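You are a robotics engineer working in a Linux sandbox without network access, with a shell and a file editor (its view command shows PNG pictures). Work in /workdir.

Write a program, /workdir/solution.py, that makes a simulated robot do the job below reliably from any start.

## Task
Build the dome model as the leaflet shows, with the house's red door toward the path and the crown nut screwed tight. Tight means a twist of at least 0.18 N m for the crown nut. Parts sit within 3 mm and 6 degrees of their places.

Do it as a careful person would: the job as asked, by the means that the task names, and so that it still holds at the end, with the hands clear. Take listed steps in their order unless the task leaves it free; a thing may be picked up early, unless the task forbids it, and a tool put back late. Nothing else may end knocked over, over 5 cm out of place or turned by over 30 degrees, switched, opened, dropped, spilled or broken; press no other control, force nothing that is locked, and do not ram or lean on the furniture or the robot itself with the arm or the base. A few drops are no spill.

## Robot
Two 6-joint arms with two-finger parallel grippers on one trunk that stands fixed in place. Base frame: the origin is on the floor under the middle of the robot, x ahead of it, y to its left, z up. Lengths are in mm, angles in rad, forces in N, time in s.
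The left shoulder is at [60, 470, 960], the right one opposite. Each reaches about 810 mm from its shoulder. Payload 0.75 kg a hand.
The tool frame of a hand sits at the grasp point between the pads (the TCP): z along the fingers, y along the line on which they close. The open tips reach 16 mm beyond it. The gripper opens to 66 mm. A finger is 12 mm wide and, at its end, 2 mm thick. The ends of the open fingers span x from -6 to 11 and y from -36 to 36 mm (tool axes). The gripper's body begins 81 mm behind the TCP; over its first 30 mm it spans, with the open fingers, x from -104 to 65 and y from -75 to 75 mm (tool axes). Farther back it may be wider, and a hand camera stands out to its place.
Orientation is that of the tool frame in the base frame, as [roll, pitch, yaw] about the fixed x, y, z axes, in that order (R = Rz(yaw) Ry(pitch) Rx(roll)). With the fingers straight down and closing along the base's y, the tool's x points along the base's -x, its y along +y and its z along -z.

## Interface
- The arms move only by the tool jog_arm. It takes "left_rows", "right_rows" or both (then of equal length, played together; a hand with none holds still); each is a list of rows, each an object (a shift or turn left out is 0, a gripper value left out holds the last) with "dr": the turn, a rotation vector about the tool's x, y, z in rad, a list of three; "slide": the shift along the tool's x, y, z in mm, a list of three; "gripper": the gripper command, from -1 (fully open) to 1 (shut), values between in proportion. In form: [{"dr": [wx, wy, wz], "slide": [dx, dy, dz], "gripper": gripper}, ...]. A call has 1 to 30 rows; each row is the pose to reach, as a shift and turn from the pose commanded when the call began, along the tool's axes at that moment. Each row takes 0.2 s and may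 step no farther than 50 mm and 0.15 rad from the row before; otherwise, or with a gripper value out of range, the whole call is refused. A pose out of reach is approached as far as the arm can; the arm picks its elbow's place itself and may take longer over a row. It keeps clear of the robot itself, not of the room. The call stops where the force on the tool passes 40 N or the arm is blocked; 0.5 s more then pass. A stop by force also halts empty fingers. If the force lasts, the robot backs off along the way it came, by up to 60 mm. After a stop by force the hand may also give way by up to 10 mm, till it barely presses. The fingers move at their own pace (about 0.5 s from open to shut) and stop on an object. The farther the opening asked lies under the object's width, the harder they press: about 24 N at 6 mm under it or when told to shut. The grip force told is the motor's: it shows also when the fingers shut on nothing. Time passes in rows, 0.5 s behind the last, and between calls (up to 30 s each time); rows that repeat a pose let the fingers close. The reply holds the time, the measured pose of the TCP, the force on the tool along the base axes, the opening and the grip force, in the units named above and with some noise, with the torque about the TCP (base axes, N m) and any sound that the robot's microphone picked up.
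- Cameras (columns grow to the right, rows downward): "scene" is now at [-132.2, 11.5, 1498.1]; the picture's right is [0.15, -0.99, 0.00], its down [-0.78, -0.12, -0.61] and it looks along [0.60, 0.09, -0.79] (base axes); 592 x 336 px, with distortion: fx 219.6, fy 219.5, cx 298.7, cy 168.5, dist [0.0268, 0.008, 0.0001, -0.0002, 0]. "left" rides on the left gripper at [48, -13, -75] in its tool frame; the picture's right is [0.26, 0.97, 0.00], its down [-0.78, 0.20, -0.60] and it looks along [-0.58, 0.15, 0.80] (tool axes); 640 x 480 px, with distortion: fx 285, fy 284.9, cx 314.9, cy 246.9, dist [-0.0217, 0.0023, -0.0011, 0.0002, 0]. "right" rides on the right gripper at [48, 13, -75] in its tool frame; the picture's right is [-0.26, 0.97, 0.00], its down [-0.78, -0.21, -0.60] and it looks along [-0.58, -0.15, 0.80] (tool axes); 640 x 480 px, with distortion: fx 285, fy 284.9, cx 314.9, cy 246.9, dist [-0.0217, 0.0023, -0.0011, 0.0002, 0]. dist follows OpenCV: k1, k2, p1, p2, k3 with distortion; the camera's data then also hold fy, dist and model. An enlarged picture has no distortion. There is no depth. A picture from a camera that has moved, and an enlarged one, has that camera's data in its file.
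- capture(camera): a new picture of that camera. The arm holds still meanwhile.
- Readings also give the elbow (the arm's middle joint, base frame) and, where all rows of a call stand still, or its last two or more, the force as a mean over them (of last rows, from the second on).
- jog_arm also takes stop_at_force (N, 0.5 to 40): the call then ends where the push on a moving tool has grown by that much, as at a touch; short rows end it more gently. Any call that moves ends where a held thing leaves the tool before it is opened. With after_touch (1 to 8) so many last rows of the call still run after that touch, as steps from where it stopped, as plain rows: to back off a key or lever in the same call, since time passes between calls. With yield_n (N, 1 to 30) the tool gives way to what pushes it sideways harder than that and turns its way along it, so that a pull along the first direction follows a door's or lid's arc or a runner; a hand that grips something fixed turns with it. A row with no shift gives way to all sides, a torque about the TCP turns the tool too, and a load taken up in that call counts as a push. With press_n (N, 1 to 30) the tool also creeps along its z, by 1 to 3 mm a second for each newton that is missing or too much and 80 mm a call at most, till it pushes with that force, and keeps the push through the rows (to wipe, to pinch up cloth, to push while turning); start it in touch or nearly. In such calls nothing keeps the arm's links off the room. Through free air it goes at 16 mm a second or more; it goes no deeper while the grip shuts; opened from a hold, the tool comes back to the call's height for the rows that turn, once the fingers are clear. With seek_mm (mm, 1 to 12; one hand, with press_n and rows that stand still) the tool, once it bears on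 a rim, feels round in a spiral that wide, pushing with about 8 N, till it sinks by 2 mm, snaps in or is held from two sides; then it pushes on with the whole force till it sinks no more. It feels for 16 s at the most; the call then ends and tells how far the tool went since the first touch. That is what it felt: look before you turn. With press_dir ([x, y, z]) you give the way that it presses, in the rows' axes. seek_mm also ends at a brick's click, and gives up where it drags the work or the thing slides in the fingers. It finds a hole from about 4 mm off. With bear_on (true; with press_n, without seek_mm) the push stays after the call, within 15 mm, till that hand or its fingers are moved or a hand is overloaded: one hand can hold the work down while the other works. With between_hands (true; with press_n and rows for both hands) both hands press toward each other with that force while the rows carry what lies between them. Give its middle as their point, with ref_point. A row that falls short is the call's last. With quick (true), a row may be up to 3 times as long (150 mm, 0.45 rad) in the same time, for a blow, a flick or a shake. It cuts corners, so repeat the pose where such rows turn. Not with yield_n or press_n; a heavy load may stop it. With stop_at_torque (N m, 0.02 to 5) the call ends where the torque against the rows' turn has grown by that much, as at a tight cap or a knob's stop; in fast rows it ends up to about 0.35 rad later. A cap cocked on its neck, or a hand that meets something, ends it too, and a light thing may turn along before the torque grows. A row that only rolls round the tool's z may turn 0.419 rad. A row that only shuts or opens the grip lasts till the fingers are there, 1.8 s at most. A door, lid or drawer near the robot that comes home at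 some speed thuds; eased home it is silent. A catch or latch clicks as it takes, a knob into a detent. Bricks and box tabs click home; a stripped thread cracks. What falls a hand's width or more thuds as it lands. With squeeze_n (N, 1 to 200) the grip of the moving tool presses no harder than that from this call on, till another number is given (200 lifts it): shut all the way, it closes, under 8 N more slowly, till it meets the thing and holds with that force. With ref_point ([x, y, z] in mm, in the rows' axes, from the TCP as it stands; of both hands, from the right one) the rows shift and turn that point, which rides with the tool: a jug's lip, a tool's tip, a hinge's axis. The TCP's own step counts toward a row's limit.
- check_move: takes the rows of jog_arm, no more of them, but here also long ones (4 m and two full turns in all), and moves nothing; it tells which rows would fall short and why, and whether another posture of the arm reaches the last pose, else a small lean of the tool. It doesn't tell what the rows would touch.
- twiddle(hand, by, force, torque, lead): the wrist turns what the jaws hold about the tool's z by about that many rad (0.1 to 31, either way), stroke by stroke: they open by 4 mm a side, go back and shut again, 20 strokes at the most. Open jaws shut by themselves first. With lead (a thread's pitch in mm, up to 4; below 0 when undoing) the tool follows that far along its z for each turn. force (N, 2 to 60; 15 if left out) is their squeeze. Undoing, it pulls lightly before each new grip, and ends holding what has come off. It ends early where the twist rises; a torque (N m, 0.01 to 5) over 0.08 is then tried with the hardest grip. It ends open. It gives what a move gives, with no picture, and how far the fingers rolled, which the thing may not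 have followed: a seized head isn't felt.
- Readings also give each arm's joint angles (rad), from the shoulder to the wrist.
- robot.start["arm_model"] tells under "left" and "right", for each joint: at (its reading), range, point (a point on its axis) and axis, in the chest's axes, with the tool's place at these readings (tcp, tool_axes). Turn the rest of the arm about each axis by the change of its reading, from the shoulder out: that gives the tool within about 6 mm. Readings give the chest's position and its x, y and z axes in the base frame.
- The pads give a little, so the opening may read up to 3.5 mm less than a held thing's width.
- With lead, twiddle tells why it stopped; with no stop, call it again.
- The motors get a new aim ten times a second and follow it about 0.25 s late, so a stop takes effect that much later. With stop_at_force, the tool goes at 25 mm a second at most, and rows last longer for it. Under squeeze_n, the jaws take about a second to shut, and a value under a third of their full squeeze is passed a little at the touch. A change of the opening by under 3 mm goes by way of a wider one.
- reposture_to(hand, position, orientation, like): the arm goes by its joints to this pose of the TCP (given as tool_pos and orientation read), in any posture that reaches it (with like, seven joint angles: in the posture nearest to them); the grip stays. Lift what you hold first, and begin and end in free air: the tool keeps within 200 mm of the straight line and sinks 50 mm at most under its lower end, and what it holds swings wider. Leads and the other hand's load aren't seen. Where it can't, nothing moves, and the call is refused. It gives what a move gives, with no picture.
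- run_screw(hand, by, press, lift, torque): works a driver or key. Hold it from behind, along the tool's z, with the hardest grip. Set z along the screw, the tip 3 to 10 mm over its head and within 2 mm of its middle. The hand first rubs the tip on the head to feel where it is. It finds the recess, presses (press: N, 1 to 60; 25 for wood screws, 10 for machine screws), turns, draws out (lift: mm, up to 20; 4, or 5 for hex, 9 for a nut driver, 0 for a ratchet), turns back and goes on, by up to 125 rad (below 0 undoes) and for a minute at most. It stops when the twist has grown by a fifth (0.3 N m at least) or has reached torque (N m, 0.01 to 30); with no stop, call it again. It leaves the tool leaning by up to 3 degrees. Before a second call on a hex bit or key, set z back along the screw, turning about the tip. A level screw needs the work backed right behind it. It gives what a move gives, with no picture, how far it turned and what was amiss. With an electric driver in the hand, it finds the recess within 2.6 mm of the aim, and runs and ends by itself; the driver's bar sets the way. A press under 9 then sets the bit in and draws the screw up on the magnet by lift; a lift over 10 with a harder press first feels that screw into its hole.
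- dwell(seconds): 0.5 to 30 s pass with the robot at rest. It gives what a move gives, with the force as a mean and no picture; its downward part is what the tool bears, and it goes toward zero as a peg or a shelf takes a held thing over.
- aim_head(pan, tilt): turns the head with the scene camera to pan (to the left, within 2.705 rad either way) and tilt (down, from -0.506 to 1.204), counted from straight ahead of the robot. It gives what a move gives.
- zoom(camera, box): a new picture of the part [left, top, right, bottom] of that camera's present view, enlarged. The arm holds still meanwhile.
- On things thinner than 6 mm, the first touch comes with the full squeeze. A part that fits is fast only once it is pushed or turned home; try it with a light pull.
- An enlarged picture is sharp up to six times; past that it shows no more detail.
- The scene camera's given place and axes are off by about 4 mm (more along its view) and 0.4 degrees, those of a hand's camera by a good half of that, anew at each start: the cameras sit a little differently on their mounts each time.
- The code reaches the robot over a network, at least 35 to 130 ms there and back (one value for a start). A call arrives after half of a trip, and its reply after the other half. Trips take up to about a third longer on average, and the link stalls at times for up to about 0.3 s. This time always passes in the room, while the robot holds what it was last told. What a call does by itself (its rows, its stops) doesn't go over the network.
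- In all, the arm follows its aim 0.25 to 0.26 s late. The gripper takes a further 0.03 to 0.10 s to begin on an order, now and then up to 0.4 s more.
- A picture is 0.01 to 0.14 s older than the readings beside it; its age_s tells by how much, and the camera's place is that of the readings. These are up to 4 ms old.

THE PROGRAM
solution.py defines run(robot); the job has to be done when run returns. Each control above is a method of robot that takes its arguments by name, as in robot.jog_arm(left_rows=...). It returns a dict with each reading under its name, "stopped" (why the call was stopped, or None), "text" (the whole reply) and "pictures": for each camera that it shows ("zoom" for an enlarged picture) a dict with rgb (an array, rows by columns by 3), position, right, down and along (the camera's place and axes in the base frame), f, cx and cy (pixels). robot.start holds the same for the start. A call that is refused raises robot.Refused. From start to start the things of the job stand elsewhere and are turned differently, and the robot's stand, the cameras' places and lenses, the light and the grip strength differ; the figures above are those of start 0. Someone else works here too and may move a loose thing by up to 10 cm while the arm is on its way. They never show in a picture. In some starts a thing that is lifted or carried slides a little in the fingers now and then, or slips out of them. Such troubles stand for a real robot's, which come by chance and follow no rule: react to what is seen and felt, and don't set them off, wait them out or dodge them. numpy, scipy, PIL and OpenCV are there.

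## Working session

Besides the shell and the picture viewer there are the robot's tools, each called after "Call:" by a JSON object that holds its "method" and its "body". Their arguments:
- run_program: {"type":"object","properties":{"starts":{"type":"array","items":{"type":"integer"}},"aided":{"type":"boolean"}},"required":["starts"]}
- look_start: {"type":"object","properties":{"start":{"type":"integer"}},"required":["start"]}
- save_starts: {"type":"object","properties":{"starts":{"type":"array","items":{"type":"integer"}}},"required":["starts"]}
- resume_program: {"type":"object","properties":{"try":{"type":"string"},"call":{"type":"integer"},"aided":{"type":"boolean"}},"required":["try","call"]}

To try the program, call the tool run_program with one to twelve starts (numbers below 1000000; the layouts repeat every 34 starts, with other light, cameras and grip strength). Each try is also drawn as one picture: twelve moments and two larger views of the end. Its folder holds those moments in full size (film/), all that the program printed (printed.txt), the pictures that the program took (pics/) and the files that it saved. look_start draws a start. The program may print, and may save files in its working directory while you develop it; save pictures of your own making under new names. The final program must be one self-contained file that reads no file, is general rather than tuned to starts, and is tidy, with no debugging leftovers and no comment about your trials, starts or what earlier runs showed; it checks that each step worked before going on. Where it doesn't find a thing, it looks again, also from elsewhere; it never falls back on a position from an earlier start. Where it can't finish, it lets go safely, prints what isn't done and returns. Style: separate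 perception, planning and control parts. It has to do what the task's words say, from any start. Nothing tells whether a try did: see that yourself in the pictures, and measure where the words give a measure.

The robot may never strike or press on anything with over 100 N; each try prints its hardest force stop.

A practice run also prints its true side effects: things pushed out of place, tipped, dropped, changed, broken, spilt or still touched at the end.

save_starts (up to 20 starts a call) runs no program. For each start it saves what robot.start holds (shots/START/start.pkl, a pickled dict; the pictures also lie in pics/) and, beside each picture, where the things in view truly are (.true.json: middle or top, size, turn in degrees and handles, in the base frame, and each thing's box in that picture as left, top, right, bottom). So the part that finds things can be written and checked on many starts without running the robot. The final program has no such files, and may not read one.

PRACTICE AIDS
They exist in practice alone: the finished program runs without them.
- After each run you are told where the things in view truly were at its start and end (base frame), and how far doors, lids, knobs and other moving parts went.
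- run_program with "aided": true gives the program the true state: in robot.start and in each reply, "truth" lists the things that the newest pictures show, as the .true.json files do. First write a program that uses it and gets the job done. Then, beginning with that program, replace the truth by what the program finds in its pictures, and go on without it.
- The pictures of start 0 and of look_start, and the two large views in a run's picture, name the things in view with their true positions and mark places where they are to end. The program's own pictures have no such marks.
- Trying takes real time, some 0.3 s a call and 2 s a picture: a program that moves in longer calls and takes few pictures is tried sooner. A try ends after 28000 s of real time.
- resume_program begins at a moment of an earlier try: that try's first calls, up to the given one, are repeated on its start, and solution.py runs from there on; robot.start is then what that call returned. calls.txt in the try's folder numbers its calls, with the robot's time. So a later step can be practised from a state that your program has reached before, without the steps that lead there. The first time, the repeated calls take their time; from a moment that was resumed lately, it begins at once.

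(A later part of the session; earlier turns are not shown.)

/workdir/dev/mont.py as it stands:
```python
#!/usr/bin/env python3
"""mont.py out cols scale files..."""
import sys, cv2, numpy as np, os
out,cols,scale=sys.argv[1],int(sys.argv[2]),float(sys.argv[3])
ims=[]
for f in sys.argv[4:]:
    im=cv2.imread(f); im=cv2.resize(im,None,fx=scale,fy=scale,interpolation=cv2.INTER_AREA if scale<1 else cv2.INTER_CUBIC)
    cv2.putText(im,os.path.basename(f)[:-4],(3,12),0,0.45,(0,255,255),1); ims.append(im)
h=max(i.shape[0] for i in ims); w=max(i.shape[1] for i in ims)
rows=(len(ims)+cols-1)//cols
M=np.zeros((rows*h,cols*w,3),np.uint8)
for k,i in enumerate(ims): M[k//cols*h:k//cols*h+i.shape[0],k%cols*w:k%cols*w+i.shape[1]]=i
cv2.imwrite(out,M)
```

```bash
cd /workdir; cat src/j_motion.py ex/e3.py dev/harness.py
```

```text
# =============================================================================
# Control: moving a hand and taking pictures
# =============================================================================

class Setback(Exception):
    """A step did not work out."""


class Link:
    """The robot's calls; each reply brings the belief up to date."""

    def __init__(self, robot, belief, reply):
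        self.robot, self.belief, self.reply = robot, belief, reply

    def call(self, name, **arguments):
        try:
            reply = getattr(self.robot, name)(**arguments)
        except self.robot.Refused as refusal:
            raise Setback(f"{name} was refused: {refusal}") from refusal
        if "left_width" in reply:
            self.reply = reply
            self.belief.take_readings(reply)
        return reply


def between(A, B, share):
    """A pose on the straight way from A to B."""
    return A @ from_twist(to_twist(inv(A) @ B) * share)


def finger_command(width):
    return float(np.clip(1 - 2 * width / OPEN, -1, 1))


class Hand:
    """Moves one arm. Its joints sag under their load and trail their command by some play, so the
    command leads the wanted pose by both, and by a trim that is learnt from the readings."""

    GIVE = np.array([0, 2.7, 2.4, 10, 10, 0]) * 1e-3
    PLAY = np.array([2.3, 4.0, 8.0, 3.5, 3.3, 2.5]) * 1e-3
    PLAY_PER_LOAD = np.array([0, 1.4, 0, 0, 0, 0]) * 1e-3
    STIFFNESS = np.array([43, 265, 227, 78, 37, 10.4])
    RUN_UP = np.array([5, 14, 14, 8, 8, 8]) * 1e-3

    def __init__(self, link, side):
        self.link, self.side, self.arm = link, side, link.belief.arms[side]
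        self.aim, self.lost = tool_pose(side, self.arm.read), True
        self.trim, self.trend = np.zeros(6), np.zeros(6)

    @property
    def load(self):
        """The thing in the fingers, if any."""
        return next(iter(self.link.belief.held(self.arm)), None)

    def lead(self, read):
        load = arm_load(self.side, read)
        return (self.PLAY + self.PLAY_PER_LOAD * np.abs(load)) * self.trend - self.GIVE * load

    def regain_aim(self):
        """Sets the command afresh to where the tool is; it must be in free air."""
        self.trim, self.trend = np.zeros(6), np.zeros(6)
        aim = tool_pose(self.side, self.arm.read + self.lead(self.arm.read))
        self.link.call("reposture_to", hand=self.side, position=aim[:3, 3].tolist(),
                       orientation=Rotation.from_matrix(aim[:3, :3]).as_euler("xyz").tolist())
        self.aim, self.lost = aim, False

    def send(self, aims, gripper=None, **options):
        """Takes the command through some poses, in as few calls as it can; gives the last reply."""
        steps = [self.aim]
        for aim in aims:
            start, change = steps[-1], to_twist(inv(steps[-1]) @ aim)
            count = int(max(norm(change[:3]) / 47, norm(change[3:]) / 0.125)) + 1
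            steps += [between(start, aim, (k + 1) / count) for k in range(count)]
        steps = steps[1:]
        while True:
            twists = [to_twist(inv(self.aim) @ step) for step in steps[:30]]
            twists = list(itertools.takewhile(lambda twist: norm(twist[3:]) < 1.9, twists))
            rows = [{"slide": twist[:3].tolist(), "dr": twist[3:].tolist()} for twist in twists]
            if gripper is not None:
                rows[0]["gripper"] = gripper
            reply = self.link.call("jog_arm", **{self.side + "_rows": rows}, **options)
            self.aim, steps = steps[len(rows) - 1], steps[len(rows):]
            if reply["stopped"] or "out of reach" in reply:
                self.aim, self.lost = tool_pose(self.side, self.arm.read), True
                return reply
            if not steps:
                return reply

    def check(self, reply):
        if self.lost:
            raise Setback(f"the {self.side} arm stopped: {reply['stopped'] or 'out of reach'}")

    def play(self, joints, learn=True, torques=None, **options):
        """Moves the joints through a list of true angles, one row for each, with more torques on them if given."""
        reads = [self.arm.reading_for(q) for q in joints]
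        pushes = np.zeros((len(reads), 6)) if torques is None else torques / self.STIFFNESS
        aims, last = [], self.arm.read
        for read, push in zip(reads, pushes):
            moving = np.abs(read - last) > 1.5e-3
            self.trend = np.where(moving, np.sign(read - last), self.trend)
            last = np.where(moving, read, last)
            aims.append(tool_pose(self.side, read + self.lead(read) + self.trim + push))
        self.check(self.send(aims, **options))
        if learn:
            self.trim = np.clip(self.trim + 0.55 * (reads[-1] - self.arm.read), -0.04, 0.04)

    def follow(self, tools, **options):
        """Moves the tool through a list of true poses."""
        joints = solve_joints(self.side, np.array(tools))
        if joint_room(joints).min() < -0.12:
            raise Setback(f"the {self.side} arm does not reach there")
        self.play(joints, **options)

    def travel(self, path, **options):
        """Follows a path in joint space, easing in and out."""
        path = np.array(path)
        along = np.concatenate([[0], np.cumsum(np.linalg.norm(np.diff(path, axis=0) * PathFinder.SCALE, axis=1) + 1e-6)])
        stops = [0.0]
        while stops[-1] < along[-1]:
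            stops.append(stops[-1] + min(48, 12 + 0.55 * min(stops[-1], along[-1] - stops[-1] - 12)))
        joints = np.array([np.interp(stops[1:], along, column) for column in path.T]).T
        self.play(joints, **options)

    def glide(self, T, stride=12.0, **options):
        """Moves the tool in a straight line to a true pose, slowing down at the end."""
        start = self.arm.pose
        change = to_twist(inv(start) @ T)
        length, left = max(norm(change[:3]), 200 * norm(change[3:])), [0.0]
        while left[-1] + min(stride, 3 + left[-1]) < length - 2:
            left.append(left[-1] + min(stride, 3 + left[-1]))
        self.follow([between(start, T, 1 - distance / (length + 1e-6)) for distance in left[::-1]], **options)

    def run_up(self, start, T):
        """Goes back to a start and comes from there, so that each joint ends on a known side of its play."""
        first, last = solve_joints(self.side, np.array([start, T]))
        way = np.where(np.abs(last - first) > 2e-3, np.sign(last - first), np.where(self.trend < 0, -1, 1))
        first = last - way * np.maximum(np.abs(last - first), self.RUN_UP)
        self.play([first + (last - first) * share for share in (0.5, 0, 0, 0.35, 0.65, 0.85, 1)])

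    def carry_on(self, tools):
        """Moves the command as a list of poses moves from its first, so that no joint crosses its play unasked."""
        joints = solve_joints(self.side, np.array(tools))
        commands = solve_joints(self.side, self.aim) + joints[1:] - joints[0]
        self.check(self.send([tool_pose(self.side, q) for q in commands]))

    def rock(self, T, point, down, sideways, turns=2):
        """With the tool at T, presses a point of what it holds down and round about, by so many newtons."""
        q = solve_joints(self.side, T)
        axes, pivots, _ = arm_frames(self.side, q)
        levers = np.cross(axes, point - pivots) / 1000
        forces = [sideways * heading(a) - down * UP for a in np.arange(8 * turns) * np.pi / 4]
        forces = np.array([-0.5 * down * UP] + forces + [-down * UP, -0.3 * down * UP])
        self.play([q] * len(forces), learn=False, torques=forces @ levers.T)

    def set_fingers(self, width):
        self.send([self.aim], gripper=finger_command(width))
        return self.arm.width


class Eyes:
    """Takes enlarged pictures and fits the belief to them."""

    def __init__(self, link, lenses):
        self.link, self.belief, self.lenses = link, link.belief, lenses

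    def take(self, name, point=None, radius=None):
        """A picture of a ball round a point, as far as the camera sees it; the whole view if none is given."""
        lens = self.lenses[name]
        half, middle = lens.size / 2, lens.size / 2
        if point is not None:
            seen = apply(inv(self.belief.cameras[name].pose), point)
            if seen[2] > NEAR:
                half = half * np.clip(lens.f * radius * norm(seen) / seen[2] ** 2 / half[1], 1 / 6, 1)
                middle = np.clip(lens.project(seen), half, lens.size - half)
        box = np.concatenate([middle - half, middle + half]).round().astype(int).tolist()
        picture = Picture(self.link.call("zoom", camera=name, box=box)["pictures"]["zoom"])
        picture.gain = lens.gain
        return picture

    def look(self, name, things, point=None, radius=None):
        return Fit(self.belief, name, self.take(name, point, radius)).run(things)
def places(B,done):
    b=B.base
    yield Place('house',HOUSE,b,pose((*FRAME_AT,TURF),rot_z(-np.pi/2)),5.5)
    yield Place('roof',ROOF,done['house'],pose((0,0,25.2)),6.8)
    for k,a in enumerate(TREE_AT[::-1]): yield Place(f'tree{k}',TREE,b,pose((*a,TURF)),12.5)
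    yield Place('mast',MAST,b,pose((0,0,TURF)),24)
    for a in (330,30,270,90,210,150): yield RibPlace(f'rib{a}',b,done['mast'],a*DEG)
    yield Place('hoop',HOOP,b,pose((0,0,103.7)),12)
def do_part(S,place,done):
    B=S.belief; print('=====',place.name,flush=True)
    c=[t for t in B.things if t.shape is place.shape and t not in done.values()]; th=min(c,key=lambda t:t.pose[1,3]); hold=None
    for k in range(8):
        t0=_time.time(); R=Router(B,th,place.aim)
        step=R.pick() if hold is None else R.onward(Hold(hold.side,inv(th.local),hold.width))
        print('step',step.kind,'%.2f'%step.cost,*((step.hold.side,apply(step.hold.tool,PAD),step.hold.width) if step.hold else ()),'%.1fs'%(_time.time()-t0),flush=True)
        if step.kind=='pick': S.pick_up(th,step.hold)
        elif step.kind=='hand over': S.hand_over(S.hands[hold.side],step.hold,step.at)
        elif step.kind=='set down': S.set_down(S.hands[hold.side],step.at)
        else: Insertion(S,S.hands[hold.side],place,step.at).run(); break
        hold=step.hold
    done[place.name]=th
def begin(robot):
    start=robot.start; reply=robot.dwell(seconds=1.5)
    fresh=dict(reply,pictures=dict(start['pictures'],**{s:robot.capture(camera=s)['pictures'][s] for s in SIDES}))
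    lenses={k:Picture(v).balance() for k,v in fresh['pictures'].items()}
    B=truth_world(start,fresh,lenses); L=Link(robot,B,fresh); E=Eyes(L,lenses); S=Skills(L,E)
    print(B.biases,[l.gain for l in lenses.values()])
    for s in SIDES: Fit(B,s,E.lenses[s]).run([Finger(B.arms[s],k) for k in(1,-1)])
    for s in SIDES: S.rest(s)
    E.look('scene',B.things,B.base.pose[:3,3],400)
    return S,{}
CK=None; UPTO='hoop'
def run(robot):
    robot=Logged(robot)
    if CK: S,done=load_checkpoint(robot,CK); S.belief.take_readings(robot.start)
    else: S,done=begin(robot)
    for place in places(S.belief,done):
        if place.name in done: continue
        do_part(S,place,done); checkpoint(robot,(S,done),place.name)
        if place.name==UPTO: break
# ---- dev harness (not part of the final program)
import pickle as _pickle, glob as _glob, json as _json, os as _os, time as _time
np.set_printoptions(precision=2, suppress=True, linewidth=220)
NAMES={'plywood rib':RIB,'model tree':TREE,'dome mast':MAST,'model house':HOUSE,'house roof':ROOF,'pink hoop':HOOP,'crown nut':NUT}
class Logged:
    def __init__(s,robot,first=0): s.r=robot; s.start=robot.start; s.Refused=robot.Refused; s.n=first; s.log=[]; s.f=open('calls.pkl','wb')
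    def __getattr__(s,name):
        def f(**a):
            t=_time.time(); r=getattr(s.r,name)(**a); s.n+=1
            _pickle.dump((s.n,name,a,{k:v for k,v in r.items() if k!='pictures'},_time.time()-t),s.f); s.f.flush()
            return r
        return f
def _globals_by_id():
    d={}
    for k,v in list(globals().items()):
        if isinstance(v,Shape): d[id(v)]=('g',k); d[id(v.mesh)]=('m',k)
        elif isinstance(v,type) and v.__module__==Shape.__module__: d[id(v)]=('g',k)
    return d
def checkpoint(robot,state,tag):
    ids=_globals_by_id()
    class P(_pickle.Pickler):
        def persistent_id(s,o): return ('r',) if o is robot else ids.get(id(o))
    with open(f'ck_{robot.n}.pkl','wb') as f: P(f).dump(state)
    print(f'== checkpoint {robot.n} {tag}',flush=True)
def load_checkpoint(robot,path):
    class U(_pickle.Unpickler):
        def persistent_load(s,p): return robot if p[0]=='r' else globals()[p[1]] if p[0]=='g' else globals()[p[1]].mesh
    robot.n=int(path.split('ck_')[-1][:-4]); return U(open(path,'rb')).load()
def truth_world(start,fresh,lenses):
    for s in range(20):
        st=_pickle.load(open(f'/workdir/shots/{s}/start.pkl','rb'))
        if np.allclose(st['left_tool_pos']+st['right_tool_pos'],list(start['left_tool_pos'])+list(start['right_tool_pos']),atol=1.5): break
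    tr=_json.load(open(f'/workdir/shots/{s}/pics/000_scene.true.json')); tr=tr if isinstance(tr,list) else tr.get('things',tr)
    B=Belief(fresh,lenses); B.put(B.table,None,pose((0,0,740)),spread((0,0,.5),0))
    bx,by=[t for t in tr if 'turf' in t['name']][0]['centre'][:2]; flat=spread((2,2,.1),(.1,.1,1.5))
    B.base=B.add(B.table,pose((bx,by,0)),flat,BASE)
    rack=B.add(B.table,pose((bx+25,by+307.5,0)),flat,RACK)
    for k in range(6): B.add(rack,pose((0,(k-2.5)*37,9),rot_z(np.pi)),spread((1,1,.3),1),RIB)
    for t in tr:
        sh=NAMES.get(t['name'])
        if sh and sh is not RIB: B.add(B.table,pose((*t['centre'][:2],t['foot_top_z'][0]-740),rot_z((t['yaw']+30*(sh is MAST))*DEG)),flat,sh)
    return B
def overlay(pic,cam,items,gamma=0.8):
    dr=Drawing(pic,cam,items); im=(255*(pic.rgb[:,:,::-1]/255.)**gamma).astype(np.uint8).copy()
    for m,T in items:
        e=Edges(dr,m,inv(cam)@T,spacing=5,most=5000)
        for p in e.pixel: cv2.circle(im,tuple(np.round(p*16).astype(int)),9,(255,255,0),-1,cv2.LINE_AA,4)
    return im
def tw(T): return to_twist(T)*np.r_[1,1,1,[1/DEG]*3]
_look=Eyes.look
def _dev_look(s,name,things,point=None,radius=None):
    before={t:t.pose for t in things if isinstance(t,Thing)}; c0=s.belief.cameras[name].pose
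    f=_look(s,name,things,point,radius); n=s.link.robot.n
    print(f'   [{n}] look {name}:',' '.join(f'{getattr(getattr(t,"shape",0),"name","finger")}:{q:.2f}/{f.counts[t]}' for t,q in f.quality.items()),'cam',tw(inv(c0)@s.belief.cameras[name].pose),flush=True)
    _pickle.dump((n,name,f.camera_pose,[(t.shape.name,t.pose,f.quality.get(t)) for t in s.belief.things],{k:(a.joints,a.width) for k,a in s.belief.arms.items()}),open('looks.pkl','ab'))
    cv2.imwrite(f'ov_{n:04d}.jpg',overlay(f.picture,f.camera_pose,s.belief.items(name)),[1,88])
    return f
Eyes.look=_dev_look

def note(*w): print(*w,flush=True)
```

```bash
cd /workdir; cat src/k_skills.py
```

```text
# =============================================================================
# Control: picking up, handing over and setting in
# =============================================================================

def note(*words):
    pass


class Place:
    """Where a part goes: its pose in another thing, and how far above this it meets the rim."""

    def __init__(self, name, shape, parent, local, entry):
        self.name, self.shape, self.parent, self.local, self.entry = name, shape, parent, local, entry

    @property
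    def pose(self):
        return self.parent.pose @ self.local

    @property
    def aim(self):
        """The pose in which the part is brought in."""
        return self.pose

    def offset(self, thing):
        """The pose of a thing against this place, but for the thing's symmetry."""
        T = inv(self.pose) @ thing.pose
        period = 2 * np.pi / (thing.shape.symmetry or 3600)
        return T @ pose(R=rot_z(wrap(yaw_of(T), period) - yaw_of(T)))

    def misfit(self, thing):
        """How far a thing's middle is from its place, and by how many degrees it is turned."""
        T, centre = self.offset(thing), thing.shape.centre
        return norm(apply(T, centre) - centre), norm(rotvec(T)) / DEG

    def stray(self, offset):
        """How far to the side the part's leading edge is, at an offset from its aim."""
        return norm(offset[:2, 3]) + EDGE_RADIUS.get(self.shape, 0) * abs(yaw_of(offset))


EDGE_RADIUS = {HOUSE: 17, ROOF: 14, MAST: 6}


class RibPlace(Place):
    """A rib's foot goes into a socket of the base, its top into a slot of the mast."""

    MOUTH = rib_point(RIB_INNER, np.arccos(24 / RIB_INNER))

    def __init__(self, name, base, mast, turn):
        super().__init__(name, RIB, base, pose(RIB_RADIUS * heading(turn) + TURF * UP, rot_z(turn)), 14.0)
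        self.mast = mast

    @property
    def aim(self):
        """Turned toward the slot as it stands, and leaning back so that the foot goes in first."""
        slots = [24 * heading(turn) + 133 * UP for turn in RIB_TURNS]
        slots = apply(inv(self.pose) @ self.mast.pose, slots)
        x, y, _ = slots[np.argmax(slots[:, 0])]
        return self.pose @ pose(R=rot_z(np.clip(y / x, -2.5 * DEG, 2.5 * DEG)) @ rot_y(1.5 * DEG))

    def stray(self, offset):
        return max(norm(offset[:2, 3]), 0.8 * abs(apply(offset, self.MOUTH)[1]))


class Skills:
    """What the two hands can do."""

    def __init__(self, link, eyes):
        self.link, self.eyes, self.belief = link, eyes, link.belief
        self.hands = {side: Hand(link, side) for side in SIDES}

    # -- getting about ---------------------------------------------------------

    def path(self, hand, goal, width):
        load = hand.load
        cloud = None if load is None else apply(load.local, thinned(load.shape.cloud, 9.0))
        space = Space(self.belief, hand.side, [self.belief.arms[OTHER[hand.side]].joints])
        return PathFinder(space, hand.arm.joints, goal, width, cloud).find()

    def move(self, hand, goal, width=None):
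        """Takes an arm through free air to some joint angles; its fingers may open or close on the way."""
        if hand.lost:
            hand.regain_aim()
        path = self.path(hand, goal, max(width or 0, hand.arm.width))
        if path is None and self.hands[OTHER[hand.side]].load is None and self.rest(OTHER[hand.side]):
            path = self.path(hand, goal, max(width or 0, hand.arm.width))
        if path is None:
            raise Setback(f"no way for the {hand.side} arm")
        hand.travel(path, **({} if width is None else {"gripper": finger_command(width)}))
        self.check_hold(hand)

    def rest(self, side):
        """Takes an arm to its rest posture; tells whether it had to move."""
        hand, goal = self.hands[side], rest_joints(side)
        if np.abs(hand.arm.joints - goal).max() < 0.1:
            return False
        if hand.lost:
            hand.regain_aim()
        path = self.path(hand, goal, hand.arm.width)
        if path is None:
            raise Setback(f"no way to rest the {side} arm")
        hand.travel(path)
        return True

    def make_room(self, side, tools):
        """Rests the other arm if it is near any of these tool poses."""
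        other = self.belief.arms[OTHER[side]]
        mine = np.concatenate([arm_cloud(side, solve_joints(side, T), OPEN) for T in tools])
        if cKDTree(mine).query(arm_cloud(other.side, other.joints, OPEN))[0].min() < 70:
            self.rest(other.side)

    def home_in(self, hand, goal, start, miss, tries=5):
        """Brings the tool to a pose; while miss(error of the pose) is over one, it takes a new run-up."""
        hand.glide(goal)
        for _ in range(tries):
            note("   home_in", to_twist(inv(hand.arm.pose) @ goal) * (1, 1, 1, 57, 57, 57), miss(inv(hand.arm.pose) @ goal))
            if miss(inv(hand.arm.pose) @ goal) <= 1:
                break
            hand.run_up(start, goal)
        return miss(inv(hand.arm.pose) @ goal)

    # -- holding ---------------------------------------------------------------

    def check_hold(self, hand):
        thing = hand.load
        if thing is not None and hand.arm.width < 2:
            self.belief.attach(thing, self.belief.table)
            thing.lost = True
            raise Setback(f"the {thing.shape.name} slipped out of the fingers")

    def slacken(self, thing, shift, turn):
        """Allows for a thing having moved in the fingers, most easily round the line between them."""
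        sigmas = spread((shift, 0.5 * shift, shift), (0.5 * turn, turn, 0.5 * turn))
        self.belief.loosen(thing, sigmas, inv(thing.local) @ pose(PAD))

    def see_load(self, hand, shift=1.0, turn=2.0, more=()):
        """Measures how a thing lies in the fingers."""
        thing = hand.load
        for scale in (1, 4):
            self.slacken(thing, shift * scale, turn * scale)
            if self.eyes.look(hand.side, [thing, *more]).saw(thing):
                return True
        return False

    def close_on(self, hand, thing, hold):
        """From the doorstep of a grasp: looks, closes in and shuts the fingers."""
        def goal():
            return thing.pose @ hold.tool

        def miss(error):
            x, y, z = apply(error, PAD) - PAD
            return max(abs(y) / 1.5, abs(x) / 2.5, abs(z) / 2.0)

        hand.glide(backed(goal(), 40), 20)
        hand.glide(backed(goal(), 22))
        self.belief.loosen(thing, spread(0.7, 0.7))
        if not self.eyes.look(hand.side, [thing], apply(goal(), PAD), 75).saw(thing):
            hand.glide(doorstep(goal()), 20)
            raise Setback(f"lost sight of the {thing.shape.name}")
        self.home_in(hand, goal(), backed(goal(), 20), miss, 3)
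        width = hand.set_fingers(0)
        note("   grip", width, hold.width, self.link.reply[hand.side + "_grip_force"])
        return width

    def pick_up(self, thing, hold):
        hand, belief = self.hands[hold.side], self.belief
        T = thing.pose @ hold.tool
        self.make_room(hand.side, [T, doorstep(T), lifted(T, 80)])
        self.move(hand, solve_joints(hand.side, doorstep(T)), opening(hold.width))
        belief.loosen(thing, spread((2, 2, 0.2), (0.2, 0.2, 2)))
        if not self.eyes.look(hand.side, belief.things).saw(thing, 14):
            raise Setback(f"the {thing.shape.name} is not where it was")
        self.close_on(hand, thing, hold)
        belief.attach(thing, hand.arm)
        self.check_hold(hand)
        before = thing.local
        hand.glide(lifted(hand.arm.pose, LIFT), 7)
        self.check_hold(hand)
        self.see_load(hand, 1.5, 3)
        note("   in hand", to_twist(inv(before) @ thing.local) * (1, 1, 1, 57, 57, 57))

    def let_go(self, hand, width):
        """Opens the fingers and draws them back."""
        hand.set_fingers(loosened(width))
        hand.glide(backed(hand.arm.pose, BACK), learn=False)

    def hand_over(self, giver, hold, meeting):
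        thing, taker, belief = giver.load, self.hands[hold.side], self.belief
        self.make_room(giver.side, [meeting @ inv(thing.local)])
        self.move(giver, solve_joints(giver.side, meeting @ inv(thing.local)))
        self.see_load(giver, 0.5, 1)
        self.move(taker, solve_joints(taker.side, backed(thing.pose @ hold.tool, BACK)), opening(hold.width))
        if not self.eyes.look(taker.side, belief.things).saw(thing, 14):
            raise Setback(f"the {taker.side} hand does not see the {thing.shape.name}")
        self.close_on(taker, thing, hold)
        belief.attach(thing, taker.arm)
        before = thing.local
        self.let_go(giver, giver.arm.width)
        self.check_hold(taker)
        self.see_load(taker, 1.5, 3)
        note("   in hand", to_twist(inv(before) @ thing.local) * (1, 1, 1, 57, 57, 57))

    # -- setting in ------------------------------------------------------------

    def post_watcher(self, hand, place, goal):
        """Puts the free hand where its camera sees the mouth of a place from another side than the working one."""
        belief, side, thing = self.belief, OTHER[hand.side], hand.load
        T = goal @ inv(thing.local)
        postures = solve_joints(hand.side, np.array([T, lifted(T, place.entry + 30), backed(T, BACK)]))
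        targets = apply(goal, [(0, 0, place.entry + 3), (0, 0, place.entry + 14)])
        own = unit((T @ belief.cameras[hand.side].local)[:3, 3] - targets[0])
        space = Space(belief, side, postures)
        sight = Space(belief, side, postures[:1], skip=[thing, place.parent])
        for q in itertools.islice(viewpoints(belief, space, sight, targets, lambda u: 1.5 * (u @ own) ** 2), 4):
            path = self.path(self.hands[side], q, OPEN)
            if path is not None:
                self.move(self.hands[side], q, OPEN)
                return side
        self.rest(side)
        return "scene"

    def surroundings(self, thing, place):
        """A thing with those that tell where its place is."""
        mast = [place.mast] if isinstance(place, RibPlace) else []
        return list(dict.fromkeys([thing, place.parent, self.belief.base, *mast]))

    def measure(self, hand, watcher, place):
        """Measures the held thing against its place with two cameras; tells whether one saw both."""
        thing, seen = hand.load, False
        things = self.surroundings(thing, place)
        for name, radius in ((hand.side, None), (watcher, max(0.8 * thing.shape.radius, 42))):
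            middle = None if radius is None else (apply(place.pose, UP * place.entry) + thing.middle) / 2
            fit = self.eyes.look(name, things, middle, radius)
            seen |= fit.saw(thing) and any(fit.saw(other) for other in things[1:])
        return seen

    def jolted(self):
        """Allows for the loose base having been pushed."""
        self.belief.loosen(self.belief.base, spread((1, 1, 0), (0, 0, 0.5)))

    def set_down(self, hand, T):
        """Stands the held thing on the table or the turf."""
        thing, base = hand.load, self.belief.base
        local = inv(base.pose) @ T

        def tool(height):
            return lifted(base.pose @ local, height) @ inv(thing.local)

        self.make_room(hand.side, [tool(0), tool(90)])
        self.move(hand, solve_joints(hand.side, tool(LIFT)))
        self.see_load(hand, 0.5, 1, [base])
        hand.glide(tool(14))
        hand.glide(tool(4))
        hand.glide(tool(-1.0), 3, learn=False)
        note("   set down", to_twist(inv(base.pose @ local) @ thing.pose) * (1, 1, 1, 57, 57, 57))
        self.belief.attach(thing, self.belief.table)
        self.let_go(hand, hand.arm.width)
        self.belief.loosen(thing, spread(1.5, 2), pose(thing.shape.centre))
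        self.eyes.look(hand.side, [thing, base])


class Insertion:
    """Sets the thing in a hand into its place."""

    def __init__(self, skills, hand, place, goal):
        self.skills, self.belief, self.hand, self.place, self.thing = skills, skills.belief, hand, place, hand.load
        self.turn = pose(R=rot_z(yaw_of(inv(place.aim) @ goal)))
        self.watcher = "scene"

    def tool(self, height):
        """The tool's pose with the thing so high above its seat."""
        return lifted(self.place.aim @ self.turn, height) @ inv(self.thing.local)

    @property
    def offset(self):
        return inv(self.place.aim @ self.turn) @ self.thing.pose

    @property
    def height(self):
        return self.thing.pose[2, 3] - self.place.pose[2, 3]

    def show(self, tag):
        note("   " + tag, to_twist(self.offset) * (1, 1, 1, 57, 57, 57), "stray %.1f" % self.place.stray(self.offset),
             self.skills.link.reply[self.hand.side + "_contact_force"])

    def measure(self, shift, turn):
        self.skills.slacken(self.thing, shift, turn)
        return self.skills.measure(self.hand, self.watcher, self.place)

    def line_up(self):
        """Brings the thing to just above the rim."""
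        low = self.place.entry + 3.5
        self.hand.glide(self.tool(low))
        for attempt in range(5):
            self.hand.run_up(self.tool(low + 20), self.tool(low))
            self.show("hover")
            if self.place.stray(self.offset) < 0.9 + 0.1 * attempt and lean_of(self.offset) < 1.5 * DEG:
                break

    def lower(self, height, stride):
        count = int(abs(self.height - height) / stride) + 1
        self.hand.follow([self.tool(h) for h in np.linspace(self.height, height, count + 1)[1:]], learn=False)

    def rock(self, down, sideways):
        self.hand.rock(self.tool(self.height - 2), self.thing.pose[:3, 3], down, sideways)
        self.skills.jolted()

    def enter(self):
        """Lowers the thing past the rim; tells whether it went in."""
        inside = self.place.entry - 3.2
        self.hand.carry_on([self.tool(h) for h in np.linspace(self.height, max(self.place.entry - 6, -1), 5)])
        self.show("entered")
        if self.height > inside:
            self.rock(3.0, 1.8)
            self.show("rocked")
        return self.height <= inside

    def seat(self):
        """Lowers the thing to its seat; tells whether it got there."""
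        for attempt in range(4):
            self.lower(-2.0, 4)
            self.show("lowered")
            if self.height > 1.2:
                self.rock(4.0, 1.5)
                self.show("rocked")
            self.measure(0.7, 2)
            self.show("seen")
            if self.height < 1.5:
                return True
            if self.height > self.place.entry - 2:
                break
        return False

    def run(self):
        skills, hand, place, thing = self.skills, self.hand, self.place, self.thing
        skills.make_room(hand.side, [self.tool(0), self.tool(90)])
        skills.move(hand, solve_joints(hand.side, self.tool(place.entry + 34)))
        skills.see_load(hand, 0.5, 1, [self.belief.base])
        self.watcher = skills.post_watcher(hand, place, place.aim @ self.turn)
        skills.eyes.look(self.watcher, self.belief.things)
        for attempt in range(4):
            hand.glide(self.tool(place.entry + 20), learn=not attempt)
            self.measure(*((0.7, 2) if attempt else (0.3, 0.5)))
            self.line_up()
            if self.enter() and self.seat():
                break
        self.release()

    def release(self):
        """Lets go, and looks whether the thing sits."""
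        skills, place, thing = self.skills, self.place, self.thing
        drop = max(self.height, 0)
        skills.let_go(self.hand, self.hand.arm.width)
        skills.jolted()
        self.belief.put(thing, place.parent, place.local @ self.turn, np.zeros(6))
        for scale in (1, 3):
            self.belief.loosen(thing, scale * spread((0.6, 0.6, 1 + 0.6 * drop), 1.5))
            fits = [skills.eyes.look(name, skills.surroundings(thing, place), thing.middle, thing.shape.radius + 35)
                    for name in (self.hand.side, self.watcher)]
            if any(fit.saw(thing) for fit in fits):
                break
        note("   placed", to_twist(place.offset(thing)) * (1, 1, 1, 57, 57, 57), place.misfit(thing))
```

```bash
cd /workdir; ls runs/020_start8 | head -20; ls runs/020_start8/film; tail -60 runs/020_start8/printed.txt; cat dev/lib2.py dev/world.py
```

```text
calls.pkl
calls.txt
ck_105.pkl
ck_131.pkl
ck_161.pkl
ck_193.pkl
ck_221.pkl
ck_263.pkl
ck_290.pkl
ck_321.pkl
ck_347.pkl
ck_377.pkl
ck_47.pkl
ck_75.pkl
film
film.png
looks.pkl
ov_0008.jpg
ov_0010.jpg
ov_0013.jpg
00_0s.png
01_24s.png
02_52s.png
03_78s.png
04_108s.png
05_145s.png
06_196s.png
07_256s.png
08_321s.png
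09_401s.png
10_499s.png
11_605s.png
   hover [ 0.25 -0.89 17.88 -0.03 -0.19  0.03] stray 0.9 [1.4, -1.9, 3.1]
   hover [-2.17 -0.54 16.4   0.01  0.26  0.08] stray 2.2 [0.4, -1.1, 3.0]
   hover [ 0.56 -0.67 18.67 -0.14 -0.19  0.04] stray 0.9 [0.7, -2.0, 2.7]
   entered [ 0.09  1.18 10.88  0.14 -0.   -0.1 ] stray 1.2 [0.2, -0.2, 7.4]
   rocked [-0.04 -1.98  0.71 -0.42  0.22 -0.12] stray 2.0 [1.5, -0.9, -0.9]
   lowered [-0.68  0.39 -0.43  0.03  0.12 -0.15] stray 0.8 [1.5, -3.8, 8.0]
   [316] look left: base:0.79/318 rib:0.66/41 cam [-0.02  0.21 -0.22  0.04 -0.   -0.02]
   [317] look right: base:0.77/284 rib:0.79/124 mast:0.60/58 cam [-0.05  0.08 -0.2   0.01 -0.01  0.01]
   seen [ 0.38 -0.27 -0.34 -0.37 -0.42 -0.34] stray 0.9 [1.5, -3.8, 8.0]
   [320] look left: base:0.79/325 rib:0.70/66 mast:0.66/56 cam [-0.17  0.01 -0.    0.01 -0.01 -0.02]
   [321] look right: base:0.67/290 rib:0.76/141 mast:0.67/101 cam [-0.03  0.16 -0.28  0.    0.01 -0.  ]
   placed [-0.27  0.    0.2   0.01  0.03 -0.17] (0.35420317200756857, 0.174626523818902)
== checkpoint 321 rib210
===== rib150
step pick 0.41 left [-2.58  0.   39.93] 6.0 0.8s
   [323] look left: rack:0.75/203 rib:0.82/39 cam [ 0.77 -0.53  0.33  0.1  -0.    0.04]
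   [326] look left: rib:0.83/104 cam [-0.05  0.04 -0.13  0.03  0.    0.  ]
   home_in [-1.19 -1.03  1.34 -0.1  -0.23 -0.22] 0.6818710537335059
   grip 5.2 6.0 30.9
   [330] look left: rib:0.79/40 cam [-0.14 -0.25 -0.28  0.   -0.    0.  ]
   in hand [ 0.14 -0.63  0.22  0.29  0.18 -0.3 ]
step set in -0.11 0.4s
   [332] look left: base:0.70/313 rib:0.73/40 cam [-0.45  0.48 -0.33 -0.04 -0.1  -0.03]
   [334] look right: base:0.68/293 rack:0.64/103 mast:0.69/71 rib:0.65/52 rib:0.63/49 rib:0.73/37 tree:0.67/28 rib:0.77/26 roof:0.73/21 rib:0.84/19 house:0.61/18 cam [-0.36  0.13  0.01 -0.13 -0.07 -0.03]
   [336] look left: base:0.68/301 rib:0.65/40 cam [-0.19 -0.09  0.21  0.04  0.01  0.  ]
   [337] look right: base:0.71/322 rib:0.63/97 cam [-0.21 -0.23 -0.13  0.03 -0.02  0.05]
   hover [-0.6   0.16 17.21  0.09  0.3  -0.2 ] stray 0.6 [0.9, -1.1, 2.4]
   entered [-0.31 -0.29  7.46  0.06  0.3   0.07] stray 0.4 [0.8, -0.5, 2.5]
   lowered [-0.41  0.46 -0.24  0.26  0.37 -0.06] stray 0.6 [-1.1, 1.7, 9.1]
   [342] look left: base:0.67/306 rib:0.48/26 cam [-0.2   0.31 -0.26 -0.01 -0.04 -0.03]
   [343] look right: base:0.66/321 rib:0.62/132 cam [-0.21 -0.15  0.12  0.02  0.    0.02]
   seen [-0.64  0.18  0.14 -0.34  0.28  0.34] stray 0.7 [-1.1, 1.7, 9.1]
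   [346] look left: base:0.70/301 rib:0.75/76 mast:0.47/51 cam [-0.23  0.49 -0.29 -0.03 -0.   -0.01]
   [347] look right: base:0.65/317 rib:0.70/149 mast:0.75/134 cam [-0.13 -0.16 -0.01  0.    0.01 -0.02]
   placed [-0.46  0.13  0.11 -0.28  0.22  0.11] (0.5174478223358391, 0.37536431987585017)
== checkpoint 347 rib150
===== hoop
step pick 0.79 right [54.18 93.83 11.  ] 7.3 1.2s
   [349] look right: hoop:0.83/231 base:0.69/15 cam [-0.77  0.1  -0.1   0.08 -0.24 -0.23]
   [352] look right: hoop:0.75/173 cam [-0.02 -0.44  0.55  0.01 -0.01  0.01]
   home_in [ 0.12  1.13  0.4  -0.14  0.1  -0.1 ] 0.764713582224806
   grip 6.0 7.3 31.9
   [356] look right: hoop:0.79/112 cam [-0.08  0.08  0.11 -0.01  0.01 -0.  ]
   in hand [-3.68  1.12 -0.69  0.2  -0.27 -1.13]
step set in -0.07 0.8s
   [360] look right: base:0.75/196 hoop:0.85/108 cam [ 0.05  0.4   0.76 -0.08  0.16 -0.03]
   [363] look left: base:0.61/254 hoop:0.69/209 rib:0.62/68 mast:0.57/67 rib:0.75/59 rib:0.68/44 rib:0.70/34 tree:0.73/23 tree:0.65/21 roof:0.75/21 rib:0.68/17 rack:0.78/10 cam [ 0.49  0.58 -0.14 -0.04  0.1  -0.03]
   [365] look right: base:0.78/216 hoop:0.85/105 cam [ 0.08 -0.06  0.13  0.04 -0.   -0.01]
   [366] look left: hoop:0.76/257 base:0.79/131 cam [ 0.23 -0.15  0.16  0.03 -0.05 -0.03]
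   hover [-0.74 -0.55 16.92 -0.15  0.03  0.09] stray 0.9 [1.7, 0.9, 1.2]
   hover [ 0.85 -0.25 16.26 -0.06 -0.02 -0.04] stray 0.9 [0.5, 1.1, 2.4]
   entered [ 1.16 -0.41  4.52  0.06 -0.03  0.09] stray 1.2 [-0.6, -1.2, 1.0]
   lowered [ 0.72 -1.28  0.75 -0.25  0.33  0.35] stray 1.5 [2.3, 5.3, 10.7]
   [372] look right: base:0.81/204 hoop:0.84/97 cam [ 0.07 -0.31 -0.15 -0.01  0.02  0.02]
   [373] look left: hoop:0.83/226 base:0.74/125 cam [ 0.07 -0.08  0.11 -0.   -0.01 -0.01]
   seen [ 0.5  -1.06  0.96 -0.38  0.48  0.39] stray 1.2 [2.3, 5.3, 10.7]
   [376] look right: base:0.76/226 hoop:0.83/153 cam [ 0.    0.27  0.05  0.01 -0.05 -0.05]
   [377] look left: base:0.68/312 hoop:0.72/225 cam [ 0.19 -0.01  0.03 -0.   -0.01 -0.  ]
   placed [-0.62  0.77  0.08  0.04 -0.11 -0.02] (0.9958678063899974, 0.11374248034468379)
== checkpoint 377 hoop
import sys, json, glob, pickle, os, time
for f in sorted(glob.glob('/workdir/src/*.py')): exec(compile(open(f).read(),f,'exec'))
np.set_printoptions(precision=3, suppress=True, linewidth=190)
def load_data(path):
    d=json.load(open(path[:-4]+'.json')); d['rgb']=cv2.imread(path)[:,:,::-1]; return d
def overlay(pic,cam,items,scale=1,gamma=1,robot=True):
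    dr=Drawing(pic,cam,items); im=cv2.resize((255*(pic.rgb[:,:,::-1]/255.)**gamma).astype(np.uint8),None,fx=scale,fy=scale,interpolation=cv2.INTER_CUBIC)
    for m,T in items:
        e=Edges(dr,m,inv(cam)@T,spacing=4,most=5000)
        for p in e.pixel: cv2.circle(im,tuple(np.round(((p+0.5)*scale-0.5)*16).astype(int)),9,(255,255,0),-1,cv2.LINE_AA,4)
    if robot:
        mk=(dr.material[dr.face]>=MATERIALS.index('robot')).astype(np.uint8); mk=cv2.resize(mk,None,fx=scale,fy=scale,interpolation=cv2.INTER_NEAREST)
        im[cv2.morphologyEx(mk,cv2.MORPH_GRADIENT,np.ones((2,2)))>0]=(0,0,255)
    return im
def tile(ims,cols):
    h=max(i.shape[0] for i in ims); w=max(i.shape[1] for i in ims); rows=(len(ims)+cols-1)//cols
    M=np.zeros((rows*h,cols*w,3),np.uint8)
    for k,i in enumerate(ims): M[k//cols*h:k//cols*h+i.shape[0],k%cols*w:k%cols*w+i.shape[1]]=i
    return M
def calls_of(run):
    out=[]
    with open(f'/workdir/runs/{run}/calls.pkl','rb') as f:
        try:
            while 1: out.append(pickle.load(f))
        except EOFError: pass
    return out
def pics_of(run):
    """call number -> picture path"""
    cs=[c for c in calls_of(run) if c[1] in('zoom','capture')]
    fs=[f for f in sorted(glob.glob(f'/workdir/runs/{run}/pics/*.png'),key=lambda f:int(os.path.basename(f).split('_')[0])) if not os.path.basename(f).startswith('000_')]
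    return {c[0]:f for c,f in zip(cs,fs[-len(cs):])}
class _Dummy: pass
def load_ck(path):
    g=globals()
    class U(pickle.Unpickler):
        def persistent_load(s,p): return None if p[0]=='r' else g.get(p[1],_Dummy) if p[0]=='g' else g[p[1]].mesh
    return U(open(path,'rb')).load()
SHAPES={s.name:s for s in list(globals().values()) if isinstance(s,Shape)}
def looks_of(run):
    out=[]
    with open(f'/workdir/runs/{run}/looks.pkl','rb') as f:
        try:
            while 1: out.append(pickle.load(f))
        except EOFError: pass
    return out
def items_of(look):
    n,name,cam,things,arms=look
    items=[(SHAPES[s].mesh,T) for s,T,q in things]
    for side,(q,w) in arms.items():
        T=tool_pose(side,q)
        items+=[(FINGERS[k],T@pose((0,k*w/2,0))) for k in(1,-1)]+[(HAND_MESH,T)]+([(CAMERA_MESH[side],T)] if side!=name else [])+[(LINK_MESH,l) for l in link_poses(side,q)]
    return items
from lib2 import *
NAMES={'plywood rib':RIB,'model tree':TREE,'dome mast':MAST,'model house':HOUSE,'house roof':ROOF,'pink hoop':HOOP,'crown nut':NUT}
def truth_of(s):
    d=json.load(open(f'/workdir/shots/{s}/pics/000_scene.true.json')); d=d if isinstance(d,list) else d.get('things',d)
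    return d
def world(s,truth=None):
    st=pickle.load(open(f'/workdir/shots/{s}/start.pkl','rb')); B=Belief(st,{k:Picture(v) for k,v in st['pictures'].items()})
    B.put(B.table,None,pose((0,0,740)),spread((0,0,.5),0)); tr=truth or truth_of(s)
    b=[t for t in tr if 'turf' in t['name']][0]; bx,by=b['centre'][:2]
    B.base=B.add(B.table,pose((bx,by,0)),spread(1,1),BASE)
    rack=B.add(B.table,pose((bx+25,by+307.5,0)),spread(1,1),RACK)
    for k in range(6): B.add(rack,pose((0,(k-2.5)*37,9),rot_z(np.pi)),spread(1,1),RIB)
    for t in tr:
        sh=NAMES.get(t['name'])
        if sh and sh is not RIB: B.add(B.table,pose((*t['centre'][:2],t['foot_top_z'][0]-740),rot_z((t['yaw']+30*(sh is MAST))*DEG)),spread(1,1),sh)
    return B
def goals():
    g=[(HOUSE,pose((*FRAME_AT,18),rot_z(-np.pi/2))),(ROOF,pose((*FRAME_AT,43.5),rot_z(-np.pi/2)))]
    g+=[(TREE,pose((*a,18))) for a in TREE_AT[::-1]]+[(MAST,pose((0,0,18)))]
    g+=[(RIB,pose(118*heading(a*DEG)+18*UP,rot_z(a*DEG)@rot_y(1.5*DEG))) for a in (330,30,270,90,210,150)]
    return g+[(HOOP,pose((0,0,103.7))),(NUT,pose((0,0,163)))]
def describe(h,goal):
    T=goal@h.tool; z=T[:3,2]; p=apply(h.tool,PAD)
    return f'{h.side[0]} at{np.round(p)} w{h.width:.0f} lean{np.degrees(np.arccos(-z[2])):.0f} az{np.degrees(np.arctan2(z[1],z[0])):.0f} cam{"under" if T[2,0]<0 else "over"}'
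if __name__=='__main__':
  for s in map(int,sys.argv[1:]):
    B=world(s); print('start',s,B.base.pose[:2,3]); done=[]
    for sh,g in goals():
        c=[t for t in B.things if t.shape is sh and t not in done]
        if not c: print('missing',sh.name); continue
        th=c[0]; goal=B.base.pose@g; t0=time.time()
        txt=''; cost=None
        for k in range(6):
            R=Router(B,th,goal); st=R.pick() if th.parent not in B.arms.values() else R.onward(h)
            cost=st.cost if cost is None else cost
            if st.kind is None: txt+=' NO WAY'; break
            if st.kind=='pick': h=st.hold; txt+=' pick '+describe(h,th.pose); T0=th.pose; B.put(th,B.arms[h.side],inv(h.tool),spread(1,1))
            if st.kind=='hand over': h=st.hold; txt+=' |HO'; B.put(th,B.arms[h.side],inv(h.tool),spread(1,1))
            if st.kind=='set down': txt+=f' |DOWN{(inv(B.base.pose)@st.at)[:3,3].round()}'; B.put(th,B.table,inv(B.table.pose)@st.at,spread(1,1))
            if st.kind=='set in': txt+=f' | in({st.cost:.1f}) '+describe(h,st.at); break
        print(f'  {sh.name:6s}{np.degrees(yaw_of(g)):5.0f} cost {cost:.2f} {time.time()-t0:.1f}s',txt,flush=True)
        B.put(th,B.base,g,spread(1,1)); done.append(th)
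```

```bash
cd /workdir; python3 dev/mont.py pics/t.png 2 1 runs/020_start8/ov_0377.jpg runs/020_start8/ov_0376.jpg runs/020_start8/film/11_605s.png; ls runs/020_start8/pics | tail -3; grep -n -i leaflet -r shots/0/pics/000_scene.true.json | head -3; ls pics | head -50
```

```text
420_zoom.png
421_zoom.json
421_zoom.png
t.png
```

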